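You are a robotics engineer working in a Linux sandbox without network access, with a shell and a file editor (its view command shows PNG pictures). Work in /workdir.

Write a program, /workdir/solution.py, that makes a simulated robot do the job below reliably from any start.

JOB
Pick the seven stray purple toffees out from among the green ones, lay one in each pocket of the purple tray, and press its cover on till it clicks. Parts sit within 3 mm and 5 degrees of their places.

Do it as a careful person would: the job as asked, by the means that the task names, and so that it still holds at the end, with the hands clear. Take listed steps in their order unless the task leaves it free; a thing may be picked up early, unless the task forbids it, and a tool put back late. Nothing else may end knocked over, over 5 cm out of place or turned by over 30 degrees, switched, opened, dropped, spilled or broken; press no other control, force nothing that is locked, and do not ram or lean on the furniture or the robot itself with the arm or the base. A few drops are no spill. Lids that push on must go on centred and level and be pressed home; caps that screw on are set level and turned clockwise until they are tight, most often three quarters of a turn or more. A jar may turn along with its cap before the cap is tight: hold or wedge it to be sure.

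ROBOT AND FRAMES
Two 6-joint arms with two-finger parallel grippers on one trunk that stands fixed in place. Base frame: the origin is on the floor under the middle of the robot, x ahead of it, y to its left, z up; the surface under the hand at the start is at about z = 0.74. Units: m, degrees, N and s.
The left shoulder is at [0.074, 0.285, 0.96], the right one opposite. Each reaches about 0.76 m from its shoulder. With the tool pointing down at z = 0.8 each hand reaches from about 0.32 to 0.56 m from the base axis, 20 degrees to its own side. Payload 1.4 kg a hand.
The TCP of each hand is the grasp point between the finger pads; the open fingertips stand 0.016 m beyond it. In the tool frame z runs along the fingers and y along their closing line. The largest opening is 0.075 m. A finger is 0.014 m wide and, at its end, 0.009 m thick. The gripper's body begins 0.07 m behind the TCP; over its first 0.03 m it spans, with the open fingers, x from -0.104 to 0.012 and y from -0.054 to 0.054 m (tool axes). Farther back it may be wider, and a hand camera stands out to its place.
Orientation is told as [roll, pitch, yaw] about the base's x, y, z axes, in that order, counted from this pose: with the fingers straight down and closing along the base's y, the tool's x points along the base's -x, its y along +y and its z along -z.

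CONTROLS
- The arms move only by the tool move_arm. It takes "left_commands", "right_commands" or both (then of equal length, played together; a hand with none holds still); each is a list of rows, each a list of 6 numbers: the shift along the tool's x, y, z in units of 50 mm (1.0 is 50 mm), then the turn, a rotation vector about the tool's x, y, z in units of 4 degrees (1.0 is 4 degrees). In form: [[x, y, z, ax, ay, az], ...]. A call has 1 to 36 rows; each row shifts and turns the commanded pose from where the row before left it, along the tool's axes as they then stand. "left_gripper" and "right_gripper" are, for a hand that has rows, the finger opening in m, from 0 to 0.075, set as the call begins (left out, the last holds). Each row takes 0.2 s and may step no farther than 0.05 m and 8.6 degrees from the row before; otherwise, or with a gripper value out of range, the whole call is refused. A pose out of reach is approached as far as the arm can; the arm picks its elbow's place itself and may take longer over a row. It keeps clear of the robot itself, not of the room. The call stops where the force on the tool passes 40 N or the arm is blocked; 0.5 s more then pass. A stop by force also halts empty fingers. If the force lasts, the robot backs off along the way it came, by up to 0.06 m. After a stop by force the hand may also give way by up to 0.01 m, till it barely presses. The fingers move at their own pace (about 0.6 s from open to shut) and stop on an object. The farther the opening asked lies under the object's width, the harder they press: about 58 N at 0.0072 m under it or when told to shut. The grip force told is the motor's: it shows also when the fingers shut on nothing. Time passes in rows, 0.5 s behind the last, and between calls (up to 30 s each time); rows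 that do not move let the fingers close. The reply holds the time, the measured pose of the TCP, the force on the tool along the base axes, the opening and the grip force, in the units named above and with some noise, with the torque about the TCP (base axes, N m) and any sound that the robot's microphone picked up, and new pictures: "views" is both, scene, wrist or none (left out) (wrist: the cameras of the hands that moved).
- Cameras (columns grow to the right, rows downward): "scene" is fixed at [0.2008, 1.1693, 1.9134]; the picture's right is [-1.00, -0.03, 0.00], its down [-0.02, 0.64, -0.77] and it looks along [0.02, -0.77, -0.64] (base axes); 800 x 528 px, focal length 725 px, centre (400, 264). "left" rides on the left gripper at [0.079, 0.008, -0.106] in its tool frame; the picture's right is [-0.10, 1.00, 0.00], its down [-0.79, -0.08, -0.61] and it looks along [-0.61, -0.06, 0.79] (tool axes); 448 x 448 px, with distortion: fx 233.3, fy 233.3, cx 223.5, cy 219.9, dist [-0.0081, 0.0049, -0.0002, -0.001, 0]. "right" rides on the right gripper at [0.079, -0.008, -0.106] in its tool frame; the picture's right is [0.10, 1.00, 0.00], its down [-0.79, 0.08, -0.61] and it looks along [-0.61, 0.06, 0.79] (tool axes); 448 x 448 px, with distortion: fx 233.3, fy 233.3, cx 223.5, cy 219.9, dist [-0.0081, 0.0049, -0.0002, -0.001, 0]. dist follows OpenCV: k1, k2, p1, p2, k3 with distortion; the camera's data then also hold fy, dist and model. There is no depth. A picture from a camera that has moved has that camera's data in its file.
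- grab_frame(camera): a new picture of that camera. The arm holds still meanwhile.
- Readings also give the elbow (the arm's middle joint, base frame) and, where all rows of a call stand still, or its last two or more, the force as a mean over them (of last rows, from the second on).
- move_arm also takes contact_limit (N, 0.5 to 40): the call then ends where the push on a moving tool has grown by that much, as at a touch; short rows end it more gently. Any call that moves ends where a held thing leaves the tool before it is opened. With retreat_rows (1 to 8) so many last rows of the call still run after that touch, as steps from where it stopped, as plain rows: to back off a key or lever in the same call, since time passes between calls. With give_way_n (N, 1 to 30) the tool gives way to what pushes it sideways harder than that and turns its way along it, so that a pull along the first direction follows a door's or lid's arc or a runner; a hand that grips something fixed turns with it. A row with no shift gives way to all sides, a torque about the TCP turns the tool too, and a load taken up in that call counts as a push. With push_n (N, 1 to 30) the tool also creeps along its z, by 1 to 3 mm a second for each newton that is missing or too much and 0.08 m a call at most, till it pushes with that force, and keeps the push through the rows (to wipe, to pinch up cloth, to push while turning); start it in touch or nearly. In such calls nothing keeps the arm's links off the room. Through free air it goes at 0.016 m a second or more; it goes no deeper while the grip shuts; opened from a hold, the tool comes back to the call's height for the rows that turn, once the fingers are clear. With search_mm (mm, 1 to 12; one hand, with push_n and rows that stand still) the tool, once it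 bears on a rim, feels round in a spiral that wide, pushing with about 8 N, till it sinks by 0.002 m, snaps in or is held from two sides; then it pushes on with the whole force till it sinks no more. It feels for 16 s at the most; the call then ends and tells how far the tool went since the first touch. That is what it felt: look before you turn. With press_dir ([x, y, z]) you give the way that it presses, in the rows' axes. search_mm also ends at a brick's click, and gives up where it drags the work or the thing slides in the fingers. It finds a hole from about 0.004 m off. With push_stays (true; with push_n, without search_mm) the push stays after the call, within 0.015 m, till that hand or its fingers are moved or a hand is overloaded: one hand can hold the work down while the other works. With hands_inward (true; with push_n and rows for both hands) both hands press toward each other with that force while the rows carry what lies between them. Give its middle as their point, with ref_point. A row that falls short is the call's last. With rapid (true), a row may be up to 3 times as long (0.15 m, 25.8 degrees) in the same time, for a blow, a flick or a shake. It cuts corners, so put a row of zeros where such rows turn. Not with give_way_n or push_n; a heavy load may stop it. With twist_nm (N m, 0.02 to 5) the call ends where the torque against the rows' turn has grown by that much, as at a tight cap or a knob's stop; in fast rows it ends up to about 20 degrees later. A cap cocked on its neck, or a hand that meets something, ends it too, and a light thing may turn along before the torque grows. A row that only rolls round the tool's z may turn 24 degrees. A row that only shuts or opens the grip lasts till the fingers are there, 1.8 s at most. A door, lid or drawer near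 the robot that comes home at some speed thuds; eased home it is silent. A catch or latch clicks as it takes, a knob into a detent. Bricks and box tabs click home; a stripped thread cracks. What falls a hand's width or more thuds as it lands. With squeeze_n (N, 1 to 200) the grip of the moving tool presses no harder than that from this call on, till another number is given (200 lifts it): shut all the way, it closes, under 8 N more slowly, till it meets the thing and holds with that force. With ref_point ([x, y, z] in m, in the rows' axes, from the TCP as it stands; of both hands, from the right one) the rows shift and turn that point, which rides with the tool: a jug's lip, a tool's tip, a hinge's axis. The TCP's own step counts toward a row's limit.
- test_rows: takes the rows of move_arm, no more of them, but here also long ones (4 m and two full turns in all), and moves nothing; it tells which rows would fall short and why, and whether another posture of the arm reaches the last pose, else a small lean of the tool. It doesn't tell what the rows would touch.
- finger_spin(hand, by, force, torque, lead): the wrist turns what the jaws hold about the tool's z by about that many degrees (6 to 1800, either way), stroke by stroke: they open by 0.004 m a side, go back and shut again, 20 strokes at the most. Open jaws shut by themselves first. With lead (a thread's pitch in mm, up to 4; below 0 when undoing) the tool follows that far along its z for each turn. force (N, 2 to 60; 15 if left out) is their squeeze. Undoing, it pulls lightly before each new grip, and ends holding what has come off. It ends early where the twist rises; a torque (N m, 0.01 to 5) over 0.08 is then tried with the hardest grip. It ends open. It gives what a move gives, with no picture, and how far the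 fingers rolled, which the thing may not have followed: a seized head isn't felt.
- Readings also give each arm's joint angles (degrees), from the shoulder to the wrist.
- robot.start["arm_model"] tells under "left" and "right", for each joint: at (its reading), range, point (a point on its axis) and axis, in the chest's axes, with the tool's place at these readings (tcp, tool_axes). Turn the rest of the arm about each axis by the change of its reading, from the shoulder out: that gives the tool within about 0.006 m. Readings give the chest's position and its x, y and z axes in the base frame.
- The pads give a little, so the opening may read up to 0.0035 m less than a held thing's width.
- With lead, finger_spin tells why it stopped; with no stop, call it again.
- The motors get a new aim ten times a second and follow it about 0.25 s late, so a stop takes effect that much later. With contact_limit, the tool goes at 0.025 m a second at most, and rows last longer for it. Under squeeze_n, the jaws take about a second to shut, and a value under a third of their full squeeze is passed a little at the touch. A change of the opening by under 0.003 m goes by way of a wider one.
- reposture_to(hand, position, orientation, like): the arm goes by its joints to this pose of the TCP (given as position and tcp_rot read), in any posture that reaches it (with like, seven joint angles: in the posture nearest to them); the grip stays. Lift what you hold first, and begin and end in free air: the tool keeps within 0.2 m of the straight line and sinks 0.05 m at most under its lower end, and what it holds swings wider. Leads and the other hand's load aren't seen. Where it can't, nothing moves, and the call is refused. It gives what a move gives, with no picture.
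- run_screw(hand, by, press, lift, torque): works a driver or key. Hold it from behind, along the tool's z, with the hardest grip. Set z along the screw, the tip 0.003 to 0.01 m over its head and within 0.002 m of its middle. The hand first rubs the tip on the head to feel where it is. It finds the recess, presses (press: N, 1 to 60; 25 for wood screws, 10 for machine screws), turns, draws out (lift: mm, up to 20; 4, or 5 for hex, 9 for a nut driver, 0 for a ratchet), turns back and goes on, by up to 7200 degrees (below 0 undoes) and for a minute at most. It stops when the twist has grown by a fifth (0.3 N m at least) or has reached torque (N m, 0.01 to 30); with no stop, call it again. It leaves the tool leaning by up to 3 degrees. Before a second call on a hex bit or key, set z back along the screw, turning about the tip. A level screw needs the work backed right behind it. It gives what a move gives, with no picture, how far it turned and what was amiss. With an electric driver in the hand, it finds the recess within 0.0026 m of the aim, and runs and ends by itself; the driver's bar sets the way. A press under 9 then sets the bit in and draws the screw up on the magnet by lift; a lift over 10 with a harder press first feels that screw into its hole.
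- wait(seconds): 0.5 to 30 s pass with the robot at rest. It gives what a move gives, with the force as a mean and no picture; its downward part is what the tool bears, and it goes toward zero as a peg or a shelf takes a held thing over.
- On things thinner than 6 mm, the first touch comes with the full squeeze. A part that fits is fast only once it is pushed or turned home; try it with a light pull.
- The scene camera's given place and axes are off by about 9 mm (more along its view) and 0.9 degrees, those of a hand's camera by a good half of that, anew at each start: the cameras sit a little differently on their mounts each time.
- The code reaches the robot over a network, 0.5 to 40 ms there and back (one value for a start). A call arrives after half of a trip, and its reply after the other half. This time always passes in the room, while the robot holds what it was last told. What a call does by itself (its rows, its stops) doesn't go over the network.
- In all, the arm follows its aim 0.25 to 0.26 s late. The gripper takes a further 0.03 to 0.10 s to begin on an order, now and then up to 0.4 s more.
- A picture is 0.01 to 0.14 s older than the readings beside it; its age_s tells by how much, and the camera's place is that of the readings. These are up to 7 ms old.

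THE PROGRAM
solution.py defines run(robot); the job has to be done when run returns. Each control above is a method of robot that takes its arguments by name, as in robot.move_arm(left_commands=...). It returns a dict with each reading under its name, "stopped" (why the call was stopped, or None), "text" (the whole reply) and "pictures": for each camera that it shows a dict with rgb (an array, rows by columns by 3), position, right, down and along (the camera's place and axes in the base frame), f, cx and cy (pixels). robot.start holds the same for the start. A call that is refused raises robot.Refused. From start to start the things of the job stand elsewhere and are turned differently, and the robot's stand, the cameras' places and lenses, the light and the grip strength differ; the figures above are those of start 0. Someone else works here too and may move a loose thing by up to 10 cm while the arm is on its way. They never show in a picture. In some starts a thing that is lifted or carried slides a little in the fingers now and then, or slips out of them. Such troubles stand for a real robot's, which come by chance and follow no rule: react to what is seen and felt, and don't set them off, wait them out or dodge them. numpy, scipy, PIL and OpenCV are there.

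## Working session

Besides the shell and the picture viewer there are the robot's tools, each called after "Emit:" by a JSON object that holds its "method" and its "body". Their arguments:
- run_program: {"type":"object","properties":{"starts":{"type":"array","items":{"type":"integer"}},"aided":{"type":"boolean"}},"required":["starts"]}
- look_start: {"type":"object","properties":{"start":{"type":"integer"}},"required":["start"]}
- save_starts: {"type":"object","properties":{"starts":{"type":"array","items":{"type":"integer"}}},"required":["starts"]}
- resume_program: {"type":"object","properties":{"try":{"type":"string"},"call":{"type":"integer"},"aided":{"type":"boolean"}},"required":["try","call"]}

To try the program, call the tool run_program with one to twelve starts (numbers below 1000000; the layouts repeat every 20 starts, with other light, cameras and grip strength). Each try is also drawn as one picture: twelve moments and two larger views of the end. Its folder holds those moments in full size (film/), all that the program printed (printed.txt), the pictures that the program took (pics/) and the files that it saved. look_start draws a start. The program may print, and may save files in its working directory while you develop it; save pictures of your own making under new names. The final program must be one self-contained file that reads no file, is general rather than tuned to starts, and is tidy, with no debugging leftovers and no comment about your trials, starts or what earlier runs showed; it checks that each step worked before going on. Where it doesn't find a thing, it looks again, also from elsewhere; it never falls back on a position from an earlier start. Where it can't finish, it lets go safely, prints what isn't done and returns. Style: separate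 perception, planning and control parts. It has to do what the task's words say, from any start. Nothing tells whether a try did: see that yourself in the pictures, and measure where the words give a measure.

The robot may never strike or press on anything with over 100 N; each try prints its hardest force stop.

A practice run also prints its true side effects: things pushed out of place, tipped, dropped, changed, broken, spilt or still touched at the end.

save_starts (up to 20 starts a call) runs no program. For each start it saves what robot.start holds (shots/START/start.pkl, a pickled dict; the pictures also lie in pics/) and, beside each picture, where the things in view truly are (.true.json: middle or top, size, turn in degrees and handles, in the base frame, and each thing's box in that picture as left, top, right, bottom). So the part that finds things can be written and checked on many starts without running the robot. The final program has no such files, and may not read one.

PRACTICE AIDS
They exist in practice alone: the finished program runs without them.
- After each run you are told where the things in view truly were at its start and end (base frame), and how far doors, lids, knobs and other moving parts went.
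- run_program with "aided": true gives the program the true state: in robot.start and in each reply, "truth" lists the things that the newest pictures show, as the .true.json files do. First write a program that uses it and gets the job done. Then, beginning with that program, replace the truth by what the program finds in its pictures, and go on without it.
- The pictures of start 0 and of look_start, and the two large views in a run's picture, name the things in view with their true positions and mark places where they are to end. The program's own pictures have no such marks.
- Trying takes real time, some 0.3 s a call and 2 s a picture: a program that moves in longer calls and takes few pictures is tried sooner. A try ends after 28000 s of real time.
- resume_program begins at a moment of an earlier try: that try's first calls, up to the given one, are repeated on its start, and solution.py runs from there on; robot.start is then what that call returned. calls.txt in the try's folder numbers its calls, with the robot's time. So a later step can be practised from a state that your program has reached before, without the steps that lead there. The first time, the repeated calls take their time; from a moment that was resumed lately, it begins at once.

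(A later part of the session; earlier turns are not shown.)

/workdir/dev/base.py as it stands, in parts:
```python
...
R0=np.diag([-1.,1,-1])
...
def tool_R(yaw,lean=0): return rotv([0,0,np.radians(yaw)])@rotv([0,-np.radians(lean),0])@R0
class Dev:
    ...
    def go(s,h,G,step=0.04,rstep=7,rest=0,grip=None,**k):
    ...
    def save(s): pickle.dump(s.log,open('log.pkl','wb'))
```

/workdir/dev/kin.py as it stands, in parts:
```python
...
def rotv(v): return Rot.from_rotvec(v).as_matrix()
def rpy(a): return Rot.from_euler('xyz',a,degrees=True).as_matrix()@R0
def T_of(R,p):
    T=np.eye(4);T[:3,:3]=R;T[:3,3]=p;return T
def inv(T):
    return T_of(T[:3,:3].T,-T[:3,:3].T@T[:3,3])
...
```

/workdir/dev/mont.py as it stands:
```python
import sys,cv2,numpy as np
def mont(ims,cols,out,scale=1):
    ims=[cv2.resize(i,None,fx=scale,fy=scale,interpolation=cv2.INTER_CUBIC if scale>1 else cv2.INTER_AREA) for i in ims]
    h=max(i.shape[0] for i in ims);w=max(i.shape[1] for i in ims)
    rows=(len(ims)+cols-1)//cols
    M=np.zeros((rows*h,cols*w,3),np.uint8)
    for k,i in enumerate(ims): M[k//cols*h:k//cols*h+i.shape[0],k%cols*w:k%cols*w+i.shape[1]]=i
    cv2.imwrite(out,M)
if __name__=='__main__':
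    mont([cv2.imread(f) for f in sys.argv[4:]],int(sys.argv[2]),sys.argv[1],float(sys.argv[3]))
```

View /workdir/tmp/a.png

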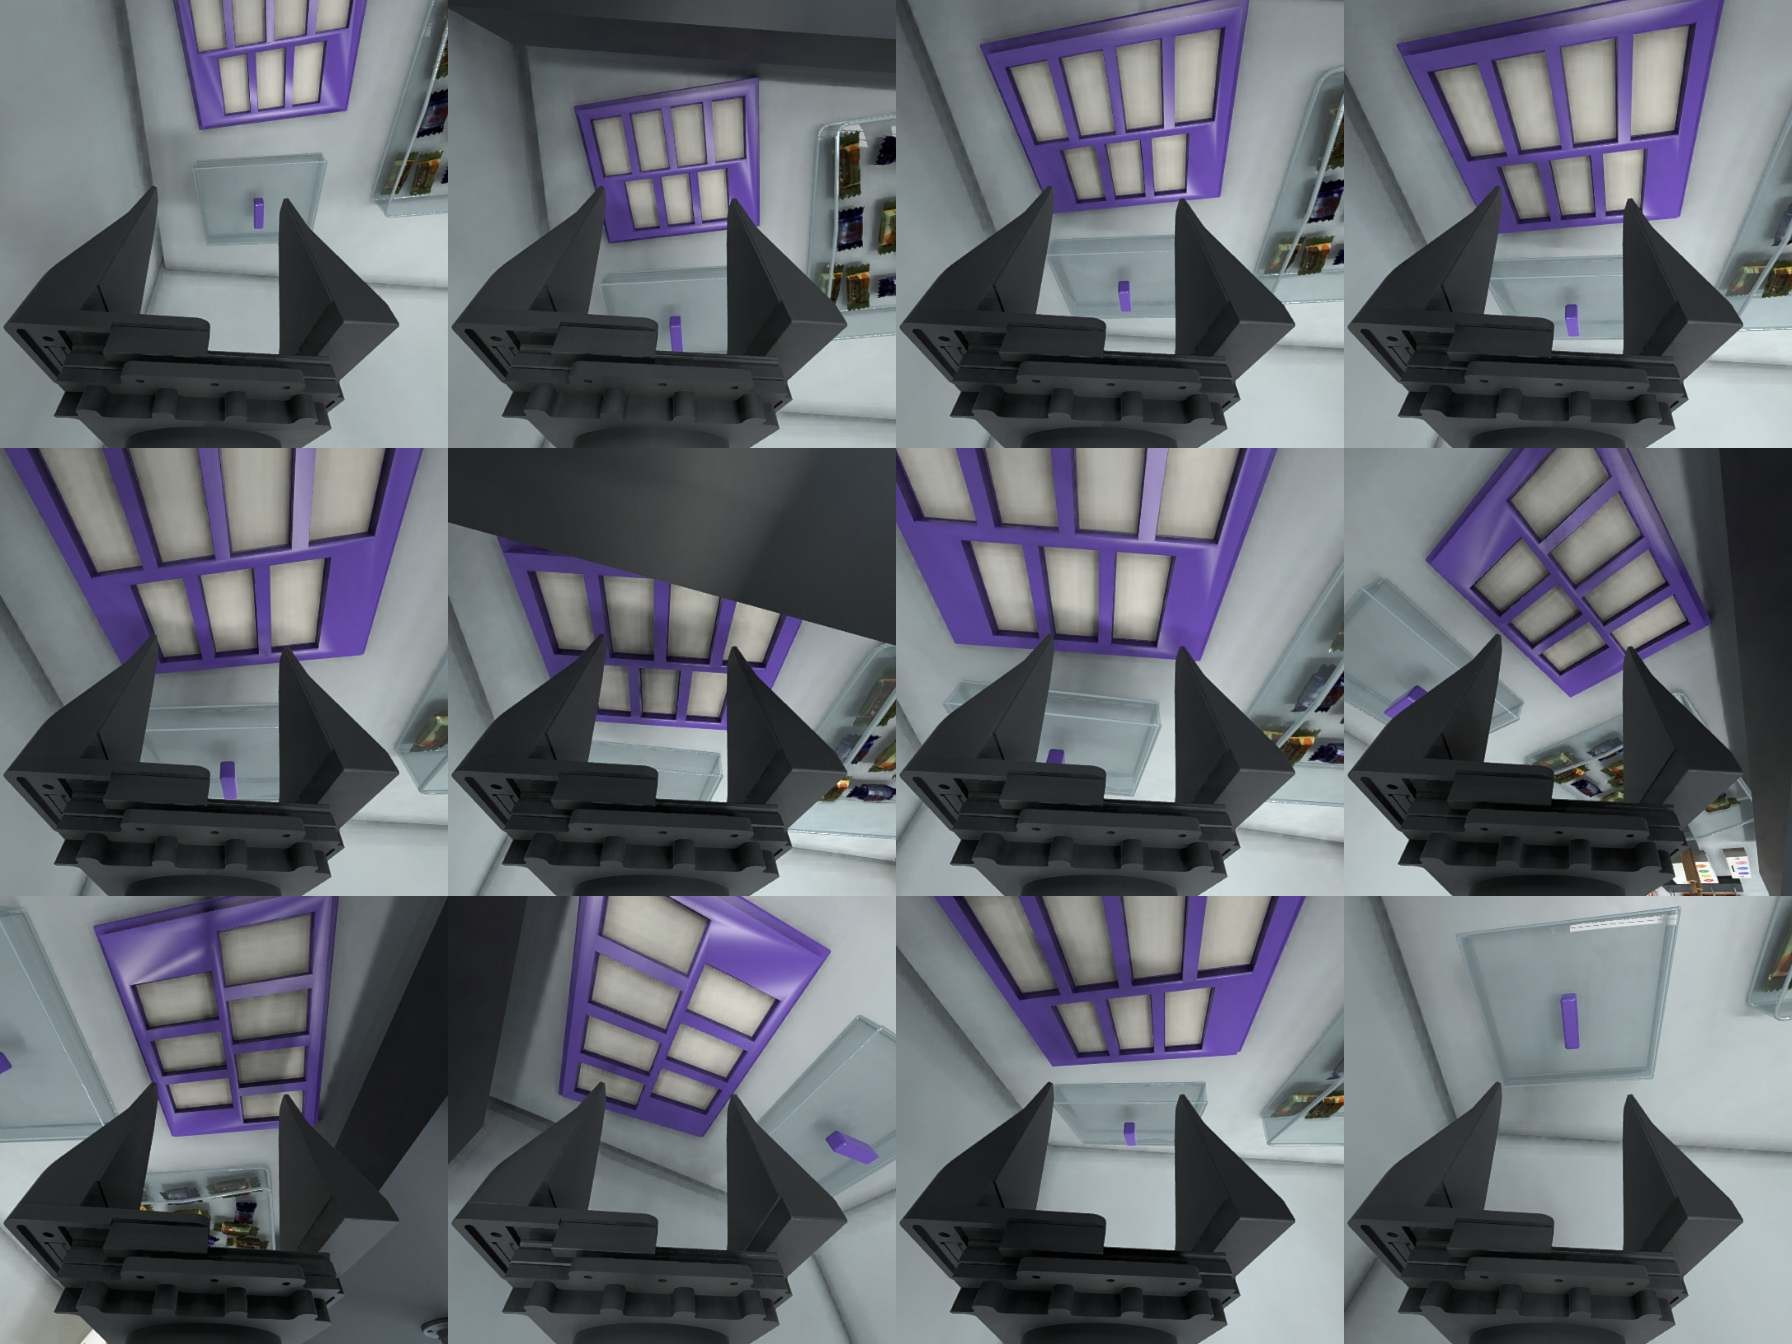

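View /workdir/tmp/b.png

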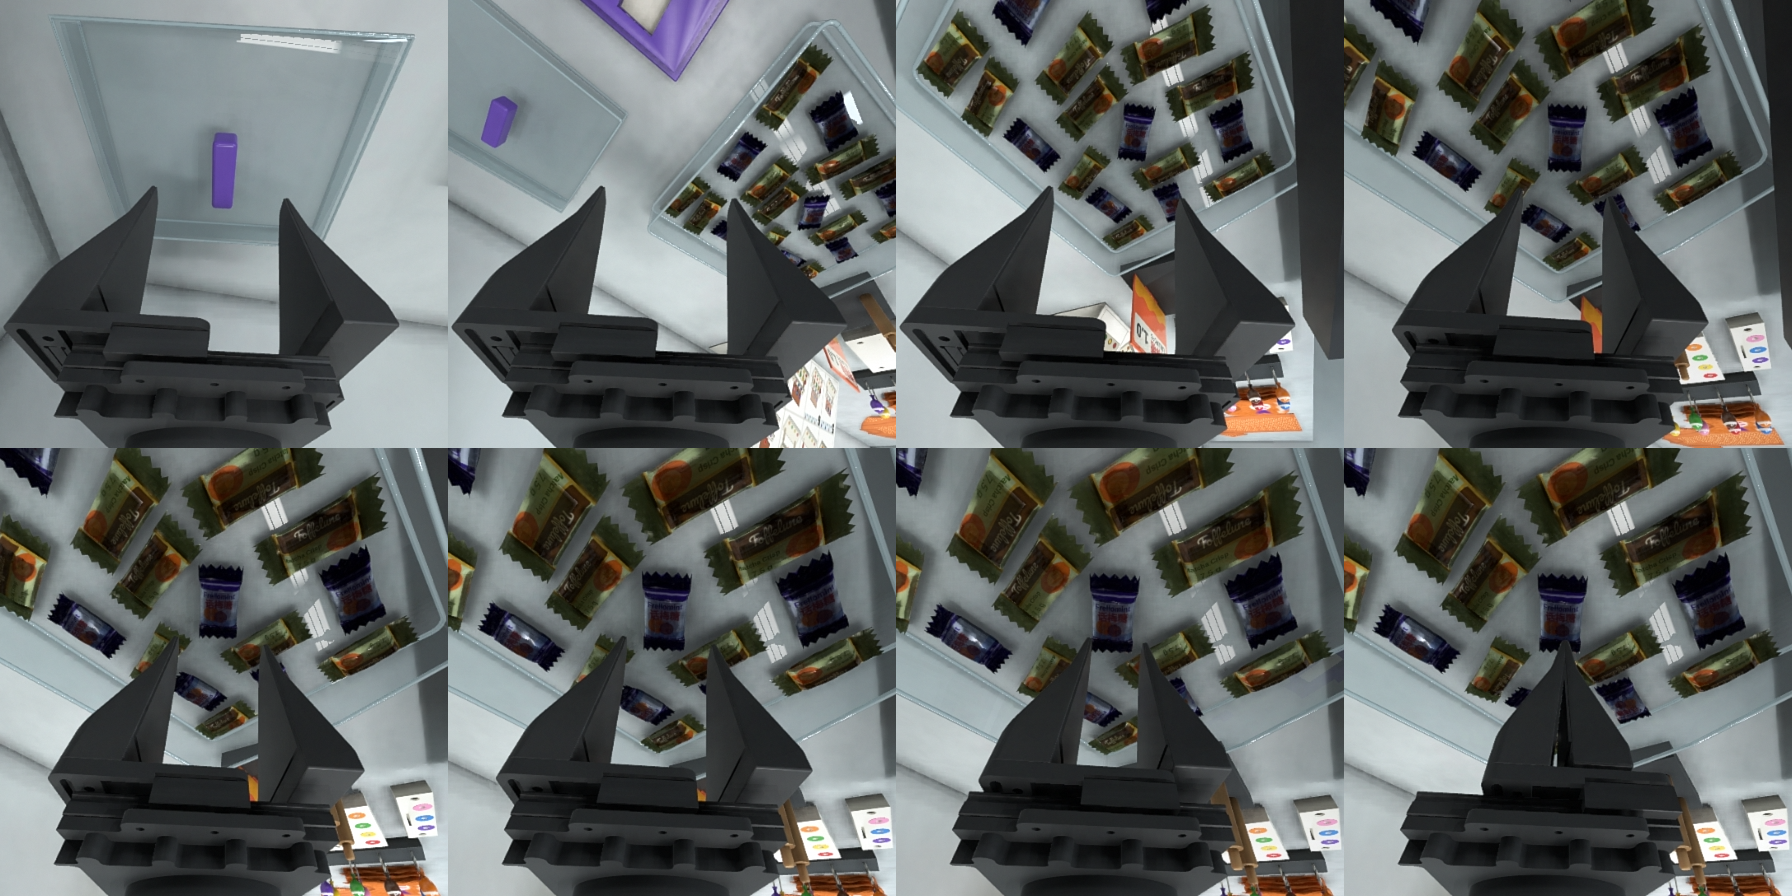

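```bash
cd /workdir; python3 -c "
import cv2,sys
sys.path.insert(0,'dev')
from mont import mont
P='runs/002_start0/pics/'
a=cv2.imread(P+'004_right.png')[0:240,40:400]
b=cv2.imread(P+'010_right.png')[0:240,40:400]
c=cv2.imread(P+'017_right.png')[5:245,50:410]
d=cv2.imread(P+'024_right.png')[80:320,40:400]
d=((d/255.)**0.55*255).astype('uint8')
mont([a,b,c,d],2,'tmp/a.png',2.4)
"
```

```text
(no output)
```

View /workdir/tmp/a.png

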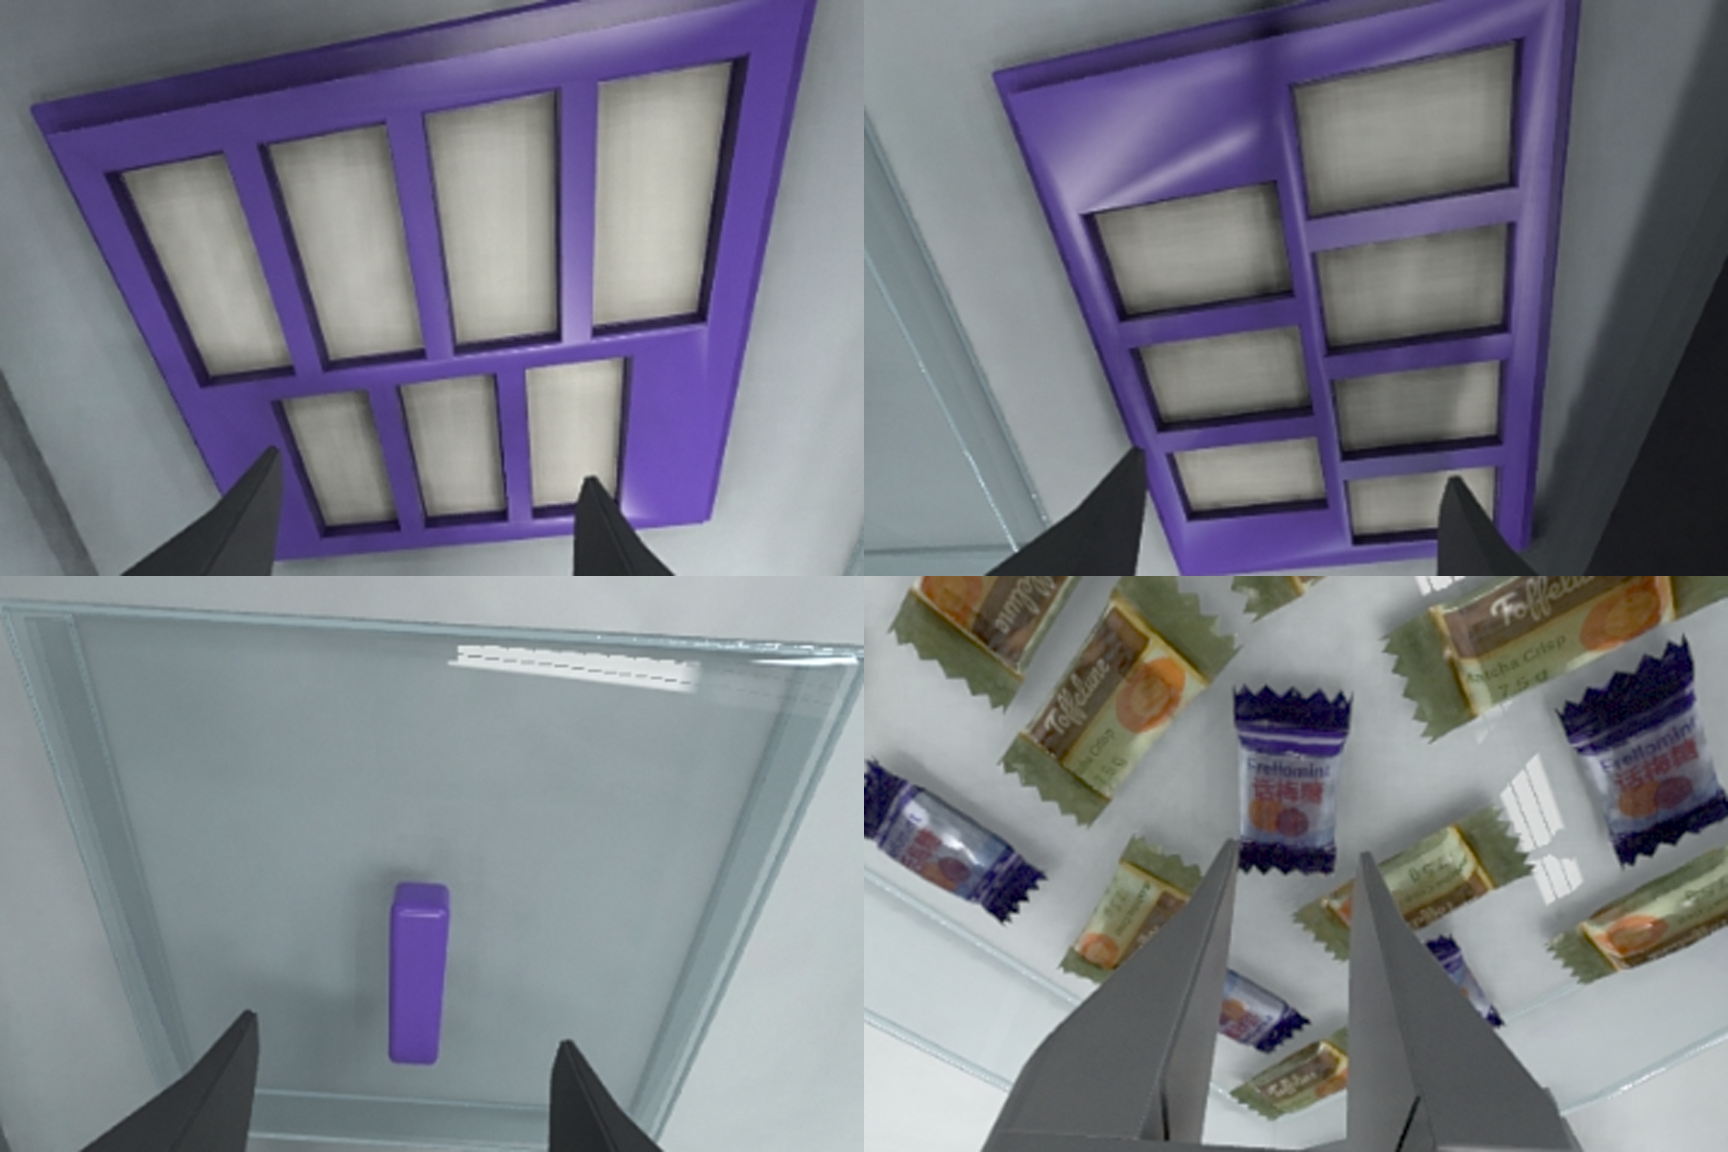

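```bash
cd /workdir; cat > dev/fit0.py <<'EOF'
import numpy as np, cv2, pickle, sys
from kin import *
from scipy.optimize import least_squares
from scipy.ndimage import map_coordinates
from mont import mont
np.set_printoptions(precision=4,suppress=True,linewidth=170)
def camT(p): 
    R=np.array([p['right'],p['down'],p['along']]).T; u,_,v=np.linalg.svd(R); return T_of(u@v,p['position'])
def proj(p,X):
    x=X[...,0]/X[...,2];y=X[...,1]/X[...,2]
    k1,k2,p1,p2,k3=p.get('dist',np.zeros(5)); r=x*x+y*y; s=1+r*(k1+r*(k2+r*k3))
    return np.stack([p['f']*(x*s+2*p1*x*y+p2*(r+2*x*x))+p['cx'],p.get('fy',p['f'])*(y*s+p1*(r+2*y*y)+2*p2*x*y)+p['cy']],-1)
def ap(T,X): return X@T[:3,:3].T+T[:3,3]
def ex(v): return T_of(rotv(v[3:6]),v[:3])
def tray_pts(g,eye):
    w,l,pitch,y4,y3,zf,zfl,px,py=g[:9]; zt=.014
    P=[];N=[];K=[]
    cs=[((i-1.5)*pitch,y4) for i in range(4)]+[((i-1)*pitch,y3) for i in range(3)]
    for c in cs:
        for n,h,e,m in [((1,0),w/2,l/2,8),((-1,0),w/2,l/2,8),((0,1),l/2,w/2,4),((0,-1),l/2,w/2,4)]:
            n=np.array(n);t=np.array([-n[1],n[0]]);q=np.array(c)+n*h
            z=zf if (eye[:2]-q)@n<0 else zt
            for u in np.linspace(-.7,.7,m): P.append([*(q+t*u*e),z]);N.append([*t,0,*(-n),0]);K.append(0)
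    for n,h,e,hp in [((1,0),.101,.085,px),((-1,0),.101,.085,px),((0,1),.085,.101,py),((0,-1),.085,.101,py)]:
        n=np.array(n);t=np.array([-n[1],n[0]]); d=eye[:2]@n
        if d>h: hh,z=h,0
        else:
            hh,z=(h,zfl) if (h-d)/(eye[2]-zfl)>(hp-d)/(eye[2]-zt) else (hp,zt)
        for u in np.linspace(-.85,.85,20): P.append([*(n*hh+t*u*e),z]);N.append([*t,0,*n,0]);K.append(1)
    N=np.array(N);return np.array(P),N[:,:3],N[:,3:],np.array(K)
def measure(p,img,T,P,Tn,Nn,rad,ok=None):
    u=proj(p,ap(T,P));t=proj(p,ap(T,P+1e-3*Tn))-u;o=proj(p,ap(T,P+1e-3*Nn))-u
    t/=np.linalg.norm(t,axis=1)[:,None];n=np.c_[-t[:,1],t[:,0]];n*=np.sign((n*o).sum(1))[:,None]
    s=np.arange(-rad-1,rad+1.01,.25)
    v=0
    for k in(-1,0,1):
        Q=u[:,None]+s[None,:,None]*n[:,None]+k*t[:,None]
        v=v+map_coordinates(img,[Q[...,1],Q[...,0]],order=1,cval=np.nan)/3
    d=v[:,8:]-v[:,:-8];s=s[4:-4];good=np.isfinite(d).all(1);d=np.nan_to_num(d)
    i=d.argmax(1);m=d.max(1);W=np.clip(d-0.5*m[:,None],0,None)*(np.abs(s[None]-s[i][:,None])<2)
    off=(W*s).sum(1)/(W.sum(1)+1e-9)
    good&=(m>20)&(np.abs(off)<rad-.5)
    return u+off[:,None]*n,n,good
g0=np.array([.035,.064,.045,-.037,.037,.008,.005,.095,.079])
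def purple(rgb):
    f=rgb.astype(np.float32);return (f[...,2]-f[...,1])/(f.sum(2)/3+15)
def fit(p,T,g,rads=(10,6,4,3,2.5)):
    G=p['rgb'][...,1].astype(np.float32);pu=purple(p['rgb'])
    for rad in rads:
        P,Tn,Nn,K=tray_pts(g,inv(T)[:3,3]);q,n,ok=measure(p,G,T,P,Tn,Nn,rad)
        a=q-2*n; ok&=map_coordinates(pu,[a[:,1],a[:,0]],order=1)>.2
        a=q+2*n; ok&=map_coordinates(G,[a[:,1],a[:,0]],order=1)>75
        r=least_squares(lambda v:((proj(p,ap(T@ex(v),P[ok]))-q[ok])*n[ok]).sum(1),np.zeros(6),loss='cauchy',f_scale=rad/6,x_scale=[.001]*3+[.01]*3)
        T=T@ex(r.x)
    return T,(q,n,ok),r.fun
def coarse(p,T,g):
    pu=cv2.GaussianBlur(np.clip(purple(p['rgb'])/.3,0,1),(0,0),2)
    X,Y=np.meshgrid(np.arange(-.115,.116,.005),np.arange(-.1,.101,.005));P=np.c_[X.ravel(),Y.ravel(),X.ravel()*0+.011]
    m=(abs(P[:,0])<.101)&(abs(P[:,1])<.085)
    for c in [((i-1.5)*g[2],g[3]) for i in range(4)]+[((i-1)*g[2],g[4]) for i in range(3)]: m&=~((abs(P[:,0]-c[0])<g[0]/2)&(abs(P[:,1]-c[1])<g[1]/2))
    best=(-1e9,)
    for a in np.radians(np.arange(-6,7,2)):
      for x in np.arange(-.024,.025,.004):
        for y in np.arange(-.024,.025,.004):
            Tt=T@ex(np.array([x,y,0,0,0,a]));u=proj(p,ap(Tt,P));s=(map_coordinates(pu,[u[:,1],u[:,0]],order=1)*(2*m-1)).sum()
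            if s>best[0]:best=(s,Tt)
    return best[1]
if __name__=='__main__':
    log=pickle.load(open('/workdir/runs/002_start0/log.pkl','rb'))
    V=[l[2] for l in log if 'right' in l[2].get('pictures',{})][:11]
    Tt=T_of(rotv([0,0,np.radians(-78)]),[.266,-.291,.74])
    ps=[v['pictures']['right'] for v in V]
    g=g0.copy();Ts=[coarse(p,inv(camT(p))@Tt,g) for p in ps]
    for it in range(4):
        F=[fit(p,T,g,(8,6,4,3) if it<2 else (3,2.5)) for p,T in zip(ps,Ts)];Ts=[f[0] for f in F]
        def res(x):
            o=[]
            for k,(p,T,f) in enumerate(zip(ps,Ts,F)):
                P=tray_pts(x[:9],inv(T)[:3,3])[0];q,n,ok=f[1]
                o.append(((proj(p,ap(T@ex(x[10+6*k:16+6*k]),P[ok]))-q[ok])*n[ok]).sum(1)+x[9])
            return np.concatenate(o)
        r=least_squares(res,np.r_[g,0,np.zeros(6*len(ps))],loss='cauchy',f_scale=.5,x_scale='jac',max_nfev=15);g=r.x[:9]
        Ts=[T@ex(r.x[10+6*k:16+6*k]) for k,T in enumerate(Ts)]
        print(g*1e3,r.x[9],np.median(abs(r.fun)))
    ims=[]
    for v,p,T,f in zip(V,ps,Ts,F):
        C=Tt@inv(T);Cr=camT(p);H=T_of(rpy(v['right_tcp_rot']),v['right_position']);Ht=C@inv(Cr)@H
        print(v['right_joint angles'],'tcp err',((Ht[:3,3]-H[:3,3])*1e3).round(1),'rot',np.degrees(Rot.from_matrix(C[:3,:3]@Cr[:3,:3].T).as_rotvec()).round(2),f[1][2].sum(),np.median(abs(f[2])).round(2))
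        im=cv2.resize(p['rgb'][:260,:,::-1].copy(),None,fx=2,fy=2)
        for u,o in zip(proj(p,ap(T,tray_pts(g,inv(T)[:3,3])[0])),f[1][2]): cv2.circle(im,tuple(int(a) for a in u*2+1),1,(0,255,0) if o else (0,0,255),-1)
        ims.append(im)
    mont([ims[i] for i in (1,3,6,8)],2,'/workdir/tmp/a.png')
    print(inv(H)@Cr)
EOF
cd dev; time python3 fit0.py
```

```text
[ 33.5602  63.187   44.1981 -36.2446  36.084    8.7106   6.903   95.7075  79.9782] 0.3130344281617609 0.14015819519756773
[ 33.2905  62.8854  44.0863 -36.179   35.9896   8.7377   6.9342  95.7388  80.0231] 0.21210693209677026 0.13563065951097625
[ 33.2909  62.8945  44.0883 -36.1816  35.9915   8.7578   6.9337  95.7409  80.0237] 0.21977116646890393 0.1393244025151687
[ 33.2943  62.8975  44.0886 -36.1823  35.9913   8.7557   6.9325  95.7416  80.0213] 0.22106415889857137 0.13910220349115743
[-6.0, 10.4, 0.0, 93.0, 76.6, 89.7, -6.4] tcp err [2.  3.1 2.7] rot [-2.37 -2.1  -1.95] 159 0.15
[1.6, 16.6, 0.0, 108.9, 74.5, 89.4, 1.3] tcp err [ 3.2  2.4 -2.4] rot [-3.36 -2.8  -1.2 ] 226 0.19
[2.0, 1.7, 0.0, 129.4, 49.1, 89.8, 2.0] tcp err [3.6 2.1 1.6] rot [-2.11 -2.21 -2.06] 238 0.18
[2.1, 6.6, 0.0, 134.5, 38.7, 89.8, 2.1] tcp err [3.8 1.5 1.7] rot [-1.93 -2.31 -2.11] 221 0.25
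[1.9, 18.6, 0.0, 128.1, 33.6, 89.8, 1.9] tcp err [4.4 2.7 1.6] rot [-2.05 -2.27 -1.91] 175 0.23
[4.9, 4.4, 0.0, 146.7, 29.0, 90.0, -6.6] tcp err [3.5 2.1 1.3] rot [-2.04 -2.12 -2.2 ] 153 0.3
[11.4, 19.2, 0.0, 127.0, 33.2, 89.9, -0.6] tcp err [4.8 3.7 1.6] rot [-1.52 -2.76 -2.08] 157 0.22
[11.7, 0.8, 0.0, 135.9, 43.1, 90.1, -48.0] tcp err [-0.5  4.7  3.1] rot [-1.65 -3.11 -1.9 ] 216 0.18
[14.4, -4.2, 0.0, 140.6, 43.3, 90.1, -75.2] tcp err [-2.4  1.9  3.9] rot [-1.35 -3.23 -2.14] 198 0.21
[-7.1, 0.1, 0.0, 136.8, 43.5, 90.1, 52.7] tcp err [ 5.9 -3.7  1.3] rot [-1.85 -1.53 -1.87] 211 0.17
[3.1, -21.0, 0.0, 154.1, 21.9, 91.6, 2.8] tcp err [3.9 1.5 6.4] rot [-0.65 -2.07 -2.85] 182 0.3
[[ 0.0975 -0.7863 -0.6101  0.0804]
 [ 0.9952  0.0775  0.0593 -0.0076]
 [ 0.0006 -0.613   0.7901 -0.1054]
 [ 0.      0.      0.      1.    ]]
real	3m14.847s
user	3m13.529s
sys	0m0.364s
```

```bash
cd /workdir
cat > dev/e2.py <<'EOF'
def run(robot):
    D=Dev(robot)
    D.go('left',T_of(R0,[0.28,0.40,0.98]))
    E=rotv(np.radians([1.7,2.6,2.0]))
    def P(p,yaw,lean=-10): return T_of(E@tool_R(yaw,lean),p)
    D.go('right',P([.26,-.25,.86],0))
    for x in (.20,.19,.18,.17):
      for lean in (0,-10):
        C=D.cmd['right'];G=T_of(tool_R(0,lean),[x,-.3,.768]);d=inv(C)@G
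        r=robot.test_rows(right_commands=[[*(d[:3,3]/.05),*(np.degrees(Rot.from_matrix(d[:3,:3]).as_rotvec())/4)]])
        print(x,lean,r['text'][:300])
    D.go('right',P([.288,.067,.88],56),grip=0.045,views='wrist')
    D.go('right',P([.288,.067,.79],56),views='wrist')
    for z in (.775,.77,.766,.763,.760,.757,.754,.751,.757,.762):
        D.go('right',P([.288,.067,z],56),views='wrist')
    D.go('right',P([.288,.067,z],56),grip=0.0,squeeze_n=20,rest=5,views='wrist')
    print(D.last['text'])
    D.go('right',P([.288,.067,.775],56),views='wrist')
    D.go('right',P([.288,.067,.85],56),views='wrist')
    D.go('right',P([.38,-.15,.85],12),views='wrist')
    D.go('right',P([.298,-.286,.83],12),views='wrist')
    D.go('right',P([.298,-.286,.785],12),views='both')
    D.save()
EOF
cat dev/base.py dev/e2.py > solution.py
```

```text
(no output)
```

Emit:
{"method": "run_program", "body": {"starts": [0], "aided": true}}

```text
start 0: the program ran to its end; ended at 24 s after 28 calls; force stops 0; side effects: none; picture: runs/003_start0/film.png
truly, at the start (base frame, m): tasting tray middle [0.266, -0.291, 0.747], turned -78.0 degrees; purple toffee middle [0.201, 0.111, 0.752], turned -176.0 degrees; purple toffee middle [0.226, -0.034, 0.752], turned 180.0 degrees; purple toffee middle [0.285, 0.169, 0.752], turned 1.0 degrees; purple toffee middle [0.29, 0.069, 0.752], turned 146.0 degrees; purple toffee middle [0.323, -0.065, 0.752], turned -71.0 degrees; purple toffee middle [0.36, 0.139, 0.752], turned 21.0 degrees; purple toffee middle [0.398, 0.032, 0.752], turned -165.0 degrees; tray cover middle [0.484, -0.272, 0.765], turned -82.0 degrees; green toffee middle [0.236, 0.015, 0.752], turned -94.0 degrees; green toffee middle [0.319, 0.025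, 0.752], turned 105.0 degrees; green toffee middle [0.315, -0.012, 0.752], turned -75.0 degrees; low sweet bin middle [0.303, 0.051, 0.765], turned -78.0 degrees; green toffee middle [0.212, 0.061, 0.752], turned 89.0 degrees; green toffee middle [0.276, 0.119, 0.752], turned -84.0 degrees; green toffee middle [0.367, 0.086, 0.752], turned -65.0 degrees
truly, at the end (base frame, m): tasting tray middle [0.266, -0.291, 0.747], turned -78.0 degrees; purple toffee middle [0.201, 0.111, 0.752], turned -176.0 degrees; purple toffee middle [0.226, -0.034, 0.752], turned 180.0 degrees; purple toffee middle [0.285, 0.169, 0.752], turned 1.0 degrees; purple toffee middle [0.292, 0.068, 0.752], turned 147.0 degrees; purple toffee middle [0.323, -0.065, 0.752], turned -71.0 degrees; purple toffee middle [0.36, 0.139, 0.752], turned 21.0 degrees; purple toffee middle [0.398, 0.032, 0.752], turned -165.0 degrees; tray cover middle [0.484, -0.272, 0.765], turned -82.0 degrees; stand post middle [0.293, 0.375, 0.795], turned -90.0 degrees; lollipop sign middle [0.385, 0.34, 0.807], turned -90.0 degrees; stand post middle [0.293, 0.305, 0.795], turned -90.0 degrees; green toffee middle [0.247, -0.094, 0.752], turned 111.0 degrees; parts holder middle [0.338, 0.34, 0.75], turned -90.0 degrees; green toffee middle [0.41, -0.065, 0.752], turned -82.0 degrees; stand base middle [0.318, 0.565, 0.753], turned -90.0 degrees
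t 10.7 cmd [0.288 0.067 0.763] err mm [ -2.4 -18.6  15.8] deg [ 0.7 -0.2 -3.8] F [-1.8, -3.0, 7.0] w 0.0449 
right t 11.5 cmd [0.288 0.067 0.76 ] err mm [ -2.2 -18.7  18.9] deg [ 0.7 -0.2 -3.9] F [-1.1, -0.8, 7.2] w 0.0449 
right t 12.2 cmd [0.288 0.067 0.757] err mm [ -2.4 -18.6  21.7] deg [ 0.7 -0.2 -3.9] F [-1.3, 0.2, 8.7] w 0.0448 
right t 13.0 cmd [0.288 0.067 0.754] err mm [ -2.4 -18.6  24.6] deg [ 0.7 -0.2 -3.9] F [-1.7, -1.8, 9.6] w 0.0448 
right t 13.7 cmd [0.288 0.067 0.751] err mm [ -2.4 -18.7  27.4] deg [ 0.7 -0.2 -3.9] F [-0.7, -1.4, 9.0] w 0.0448 
right t 14.5 cmd [0.288 0.067 0.757] err mm [ -2.2 -18.7  22.1] deg [ 0.7 -0.2 -3.9] F [-0.6, 0.0, 5.7] w 0.0448 
right t 15.2 cmd [0.288 0.067 0.762] err mm [ -2.6 -18.9  17. ] deg [ 0.6 -0.1 -3.9] F [-2.7, -4.5, 6.8] w 0.0448 
right t 17.9 cmd [0.288 0.067 0.762] err mm [ -3.9 -19.   20.1] deg [ 0.3 -0.1 -3.4] F [-3.1, -6.1, 0.1] w 0.0063 stopped in row 1 (right hand): the held thing left the tool; the commanded pose is now the measured one
time: 17.9
left_position: [0.2799, 0.4022, 0.9801]
left_tcp_rot: [0.9, -0.2, 0.1]
left_force: [-0.1, -0.2, -0.1]
left_mean force: [-0.75, -0.51, -0.55]
left_ft_torque: [0.0, -0.01, -0.04]
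left_width: 0.0752
left_grasp_force: 0.0
left_joint angles: [-20.8, 1.9, 0.0, 102.6, 75.0, 90.7, -20.6]
left_elbow: [0.0887, 0.3095, 1.2243]
right_position: [0.2841, 0.048, 0.7821]
right_tcp_rot: [3.2, 9.7, 55.2]
right_force: [-3.1, -6.1, 0.1]
right_mean force: [0.04, 0.3, 5.96]
right_ft_torque: [-0.05, -0.02, -0.05]
right_width: 0.0063
right_grasp_force: 0.0
right_joint angles: [55.8, 62.8, 0.0, 56.9, 69.9, 86.7, 0.6]
right_elbow: [0.2025, -0.0907, 1.0799]
right joints allow a turn about the tool's z of: [120.0, -120.0]
chest position: [0.0001, 0.0, 0.9599]
chest axes: [[1.0, 0.0, 0.0], [0.0, 1.0, 0.0], [0.0, 0.0, 1.0]]
stopped in row 1 (right hand): the held thing left the tool; the commanded pose is now the measured one
right t 18.6 cmd [0.288 0.067 0.775] err mm [ -3.4 -19.4  12.7] deg [ 0.3 -0.3 -3.4] F [2.8, 4.2, -1.9] w 0.0 
right t 19.7 cmd [0.288 0.067 0.85 ] err mm [ -3.2 -19.6  15.5] deg [ 0.6 -0.3 -3.5] F [-3.7, -7.6, -0.7] w 0.0 
right t 21.6 cmd [ 0.38 -0.15  0.85] err mm [-15.9 -24.8  14.7] deg [ 0.6 -0.3 -3.3] F [-1.6, -0.7, 0.8] w 0.0 
right t 23.2 cmd [ 0.298 -0.286  0.83 ] err mm [-25.1 -17.9  12.6] deg [ 1.   0.1 -3.7] F [2.7, 0.8, -0.2] w 0.0 
right t 24.1 cmd [ 0.298 -0.286  0.785] err mm [-23.2 -17.6  15.4] deg [ 1.1 -0.6 -3.6] F [0.2, -0.2, 1.5] w 0.0
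```

```bash
cd /workdir; head -22 runs/003_start0/printed.txt | cut -c1-330; python3 dev/mont.py tmp/a.png 4 0.8 $(ls runs/003_start0/pics/*right.png | sed -n '2,4p;8p;10p;12p;14,15p')
```

```text
left t 2.6 cmd [0.28 0.4  0.98] err mm [-1.2  1.8  0.2] deg [0.7 0.  0.1] F [-3.7, -1.8, -1.9] w 0.0752 
right t 4.2 cmd [ 0.26 -0.25  0.86] err mm [-0.3 -1.   1.1] deg [-0.2  0.   0.1] F [-4.4, -0.2, 0.1] w 0.0752 
0.2 0 right hand would fall short: row 1 (row 1: the arm would meet the robot's body; short by 0.006 m and 1.0 degrees; no clear posture reaches the last pose from here; it does with the tool turned by [-11.0, 11.0, 0.0] degrees about the base axes)
0.2 -10 every row is in reach
0.19 0 right hand would fall short: row 1 (row 1: the arm would meet the robot's body; short by 0.015 m and 1.0 degrees; no clear posture reaches the last pose from here; it does with the tool turned by [-11.0, 11.0, 0.0] degrees about the base axes)
0.19 -10 every row is in reach
0.18 0 right hand would fall short: row 1 (row 1: the arm would meet the robot's body; short by 0.052 m and 5.0 degrees; no clear posture reaches the last pose from here; it does with the tool turned by [-11.0, 11.0, 0.0] degrees about the base axes)
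0.18 -10 every row is in reach
0.17 0 right hand would fall short: row 1 (row 1: the arm would meet the robot's body; short by 0.063 m and 6.0 degrees; no clear posture reaches the last pose from here; it does with the tool turned by [0.0, 15.0, 0.0] degrees about the base axes)
0.17 -10 right hand would fall short: row 1 (row 1: the arm would meet the robot's body; short by 0.043 m and 1.0 degrees; no clear posture reaches the last pose from here; it does with the tool turned by [-10.0, 11.0, 2.0] degrees about the base axes)
right t 6.5 cmd [0.288 0.067 0.88 ] err mm [ -2.9 -20.4  -1.1] deg [ 0.7 -0.2 -3.8] F [-2.2, -3.2, -0.3] w 0.0449 
right t 7.7 cmd [0.288 0.067 0.79 ] err mm [ -2.7 -19.6   0.9] deg [ 0.5 -0.1 -3.9] F [0.2, -0.2, 1.4] w 0.0449 
right t 8.4 cmd [0.288 0.067 0.775] err mm [ -1.5 -19.5   4.3] deg [ 0.7 -0.2 -3.9] F [0.9, 4.3, 7.2] w 0.0449 
right t 9.2 cmd [0.288 0.067 0.77 ] err mm [ -2.6 -19.1   9.3] deg [ 0.6 -0.1 -3.9] F [-3.8, -3.5, 4.8] w 0.0451 
right t 10.0 cmd [0.288 0.067 0.766] err mm [ -2.1 -18.9  13.1] deg [ 0.7 -0.2 -3.9] F [-0.6, 0.3, 5.7] w 0.0449 
right t 10.7 cmd [0.288 0.067 0.763] err mm [ -2.4 -18.6  15.8] deg [ 0.7 -0.2 -3.8] F [-1.8, -3.0, 7.0] w 0.0449 
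right t 11.5 cmd [0.288 0.067 0.76 ] err mm [ -2.2 -18.7  18.9] deg [ 0.7 -0.2 -3.9] F [-1.1, -0.8, 7.2] w 0.0449 
right t 12.2 cmd [0.288 0.067 0.757] err mm [ -2.4 -18.6  21.7] deg [ 0.7 -0.2 -3.9] F [-1.3, 0.2, 8.7] w 0.0448 
right t 13.0 cmd [0.288 0.067 0.754] err mm [ -2.4 -18.6  24.6] deg [ 0.7 -0.2 -3.9] F [-1.7, -1.8, 9.6] w 0.0448 
right t 13.7 cmd [0.288 0.067 0.751] err mm [ -2.4 -18.7  27.4] deg [ 0.7 -0.2 -3.9] F [-0.7, -1.4, 9.0] w 0.0448 
right t 14.5 cmd [0.288 0.067 0.757] err mm [ -2.2 -18.7  22.1] deg [ 0.7 -0.2 -3.9] F [-0.6, 0.0, 5.7] w 0.0448 
right t 15.2 cmd [0.288 0.067 0.762] err mm [ -2.6 -18.9  17. ] deg [ 0.6 -0.1 -3.9] F [-2.7, -4.5, 6.8] w 0.0448 
```

View /workdir/tmp/a.png

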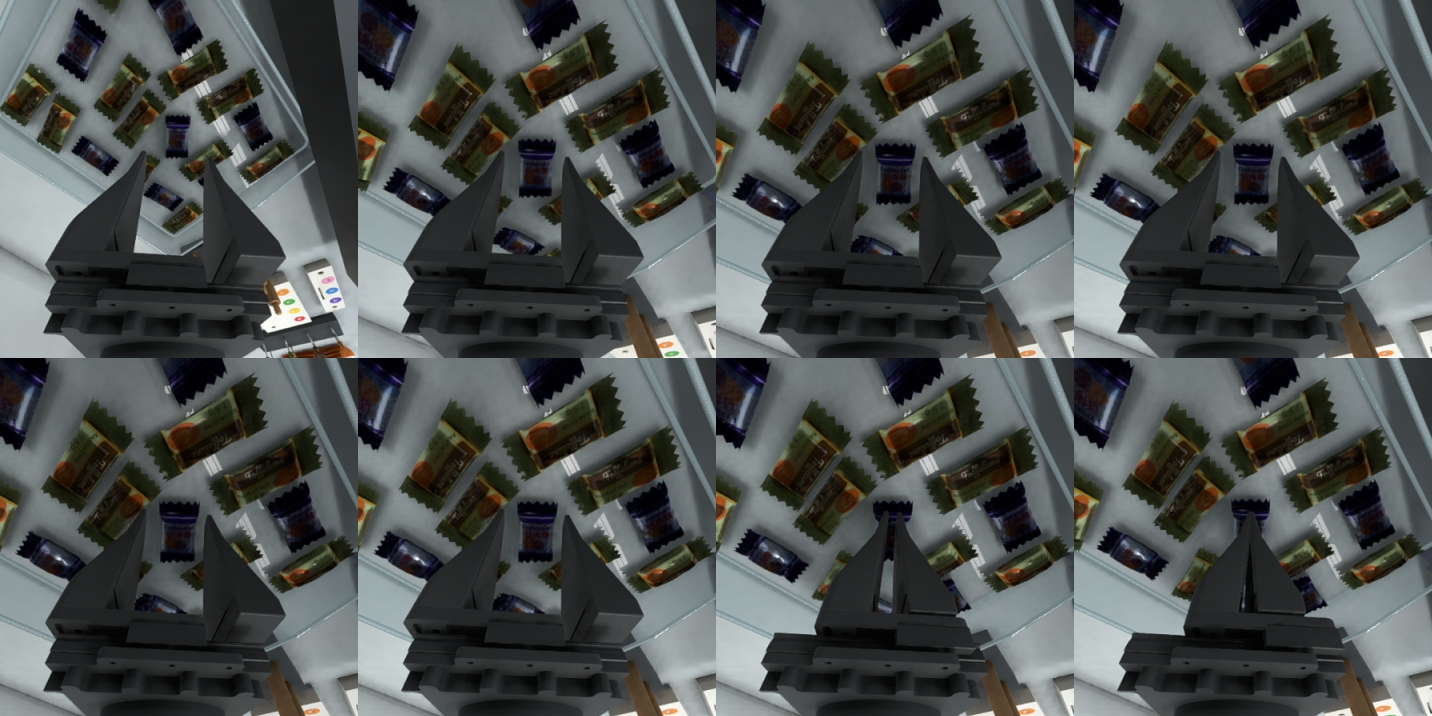

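```bash
cd /workdir; python3 -c "
import pickle
L=pickle.load(open('runs/003_start0/log.pkl','rb'))
print(L[3][1]); print([l for l in L[3][2]['text'].split('\n') if 'left' not in l and 'chest' not in l]); print(L[3][2].keys())
print(L[2][2]['right_joint angles'])
"; cat runs/003_start0/calls.txt | head -14 | cut -c1-200
```

```text
{'right_commands': [[-0.08910995077201606, 0.7907960616172286, -0.04644626577120223, 0.30388431091712814, -7.323591073450078e-17, -1.7234135677713642], [-0.18331622515660723, 0.7732238868637853, -0.06305737369723038, 0.30388431091712814, -7.323591073450078e-17, -1.7234135677713642], [-0.27471132519781943, 0.7441247249103614, -0.07917279573904544, 0.30388431091712814, -7.323591073450078e-17, -1.7234135677713642], [-0.3619327604627859, 0.7039323772380881, -0.09455228807237578, 0.30388431091712814, -7.323591073450078e-17, -1.7234135677713642], [-0.44368026024732377, 0.653246019176422, -0.10896657788984926, 0.30388431091712814, -7.323591073450078e-17, -1.7234135677713642], [-0.5187351576172433, 0.5928212675790537, -0.12220078133047087, 0.30388431091712814, -7.323591073450078e-17, -1.7234135677713642], [-0.5859785569254015, 0.5235589163170182, -0.13405760690305207, 0.30388431091712814, -7.323591073450078e-17, -1.7234135677713642], [-0.6444080139686681, 0.4464915075168612, -0.1443602966479262, 0.30388431091712814, -7.323591073450078e-17, -1.7234135677713642]], 'views': 'wrist', 'right_gripper': 0.045}
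['time: 6.5', 'right_position: [0.2851, 0.0466, 0.8789]', 'right_tcp_rot: [3.4, 9.3, 54.8]', 'right_force: [-2.2, -3.2, -0.3]', 'right_ft_torque: [0.03, 0.02, 0.01]', 'right_width: 0.0449', 'right_grasp_force: 0.0', 'right_joint angles: [55.5, 57.6, 0.0, 44.5, 87.2, 86.5, 0.7]', 'right_elbow: [0.1966, -0.0998, 1.1002]', 'right hand out of reach, approached as far as the arm can: row 8 (row 8: joint 4 at its end (1 is at the shoulder); short by 0.021 m and 4.0 degrees)', "right joints allow a turn about the tool's z of: [120.0, -120.0]"]
dict_keys(['stopped', 'text', 'time', 'left_position', 'left_tcp_rot', 'left_force', 'left_ft_torque', 'left_width', 'left_grasp_force', 'left_joint angles', 'left_elbow', 'right_position', 'right_tcp_rot', 'right_force', 'right_ft_torque', 'right_width', 'right_grasp_force', 'right_joint angles', 'right_elbow', 'right hand out of reach, approached as far as the arm can', "right joints allow a turn about the tool's z of", 'chest position', 'chest axes', 'truth', 'pictures'])
[9.7, 13.7, 0.0, 121.1, 57.4, 86.8, 7.2]
1 2.6 s move_arm
2 4.2 s move_arm
3 4.2 s test_rows
4 4.2 s test_rows
5 4.3 s test_rows
6 4.3 s test_rows
7 4.3 s test_rows
8 4.3 s test_rows
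9 4.4 s test_rows
10 4.4 s test_rows
11 6.5 s move_arm
12 7.7 s move_arm
13 8.4 s move_arm
14 9.2 s move_arm
```

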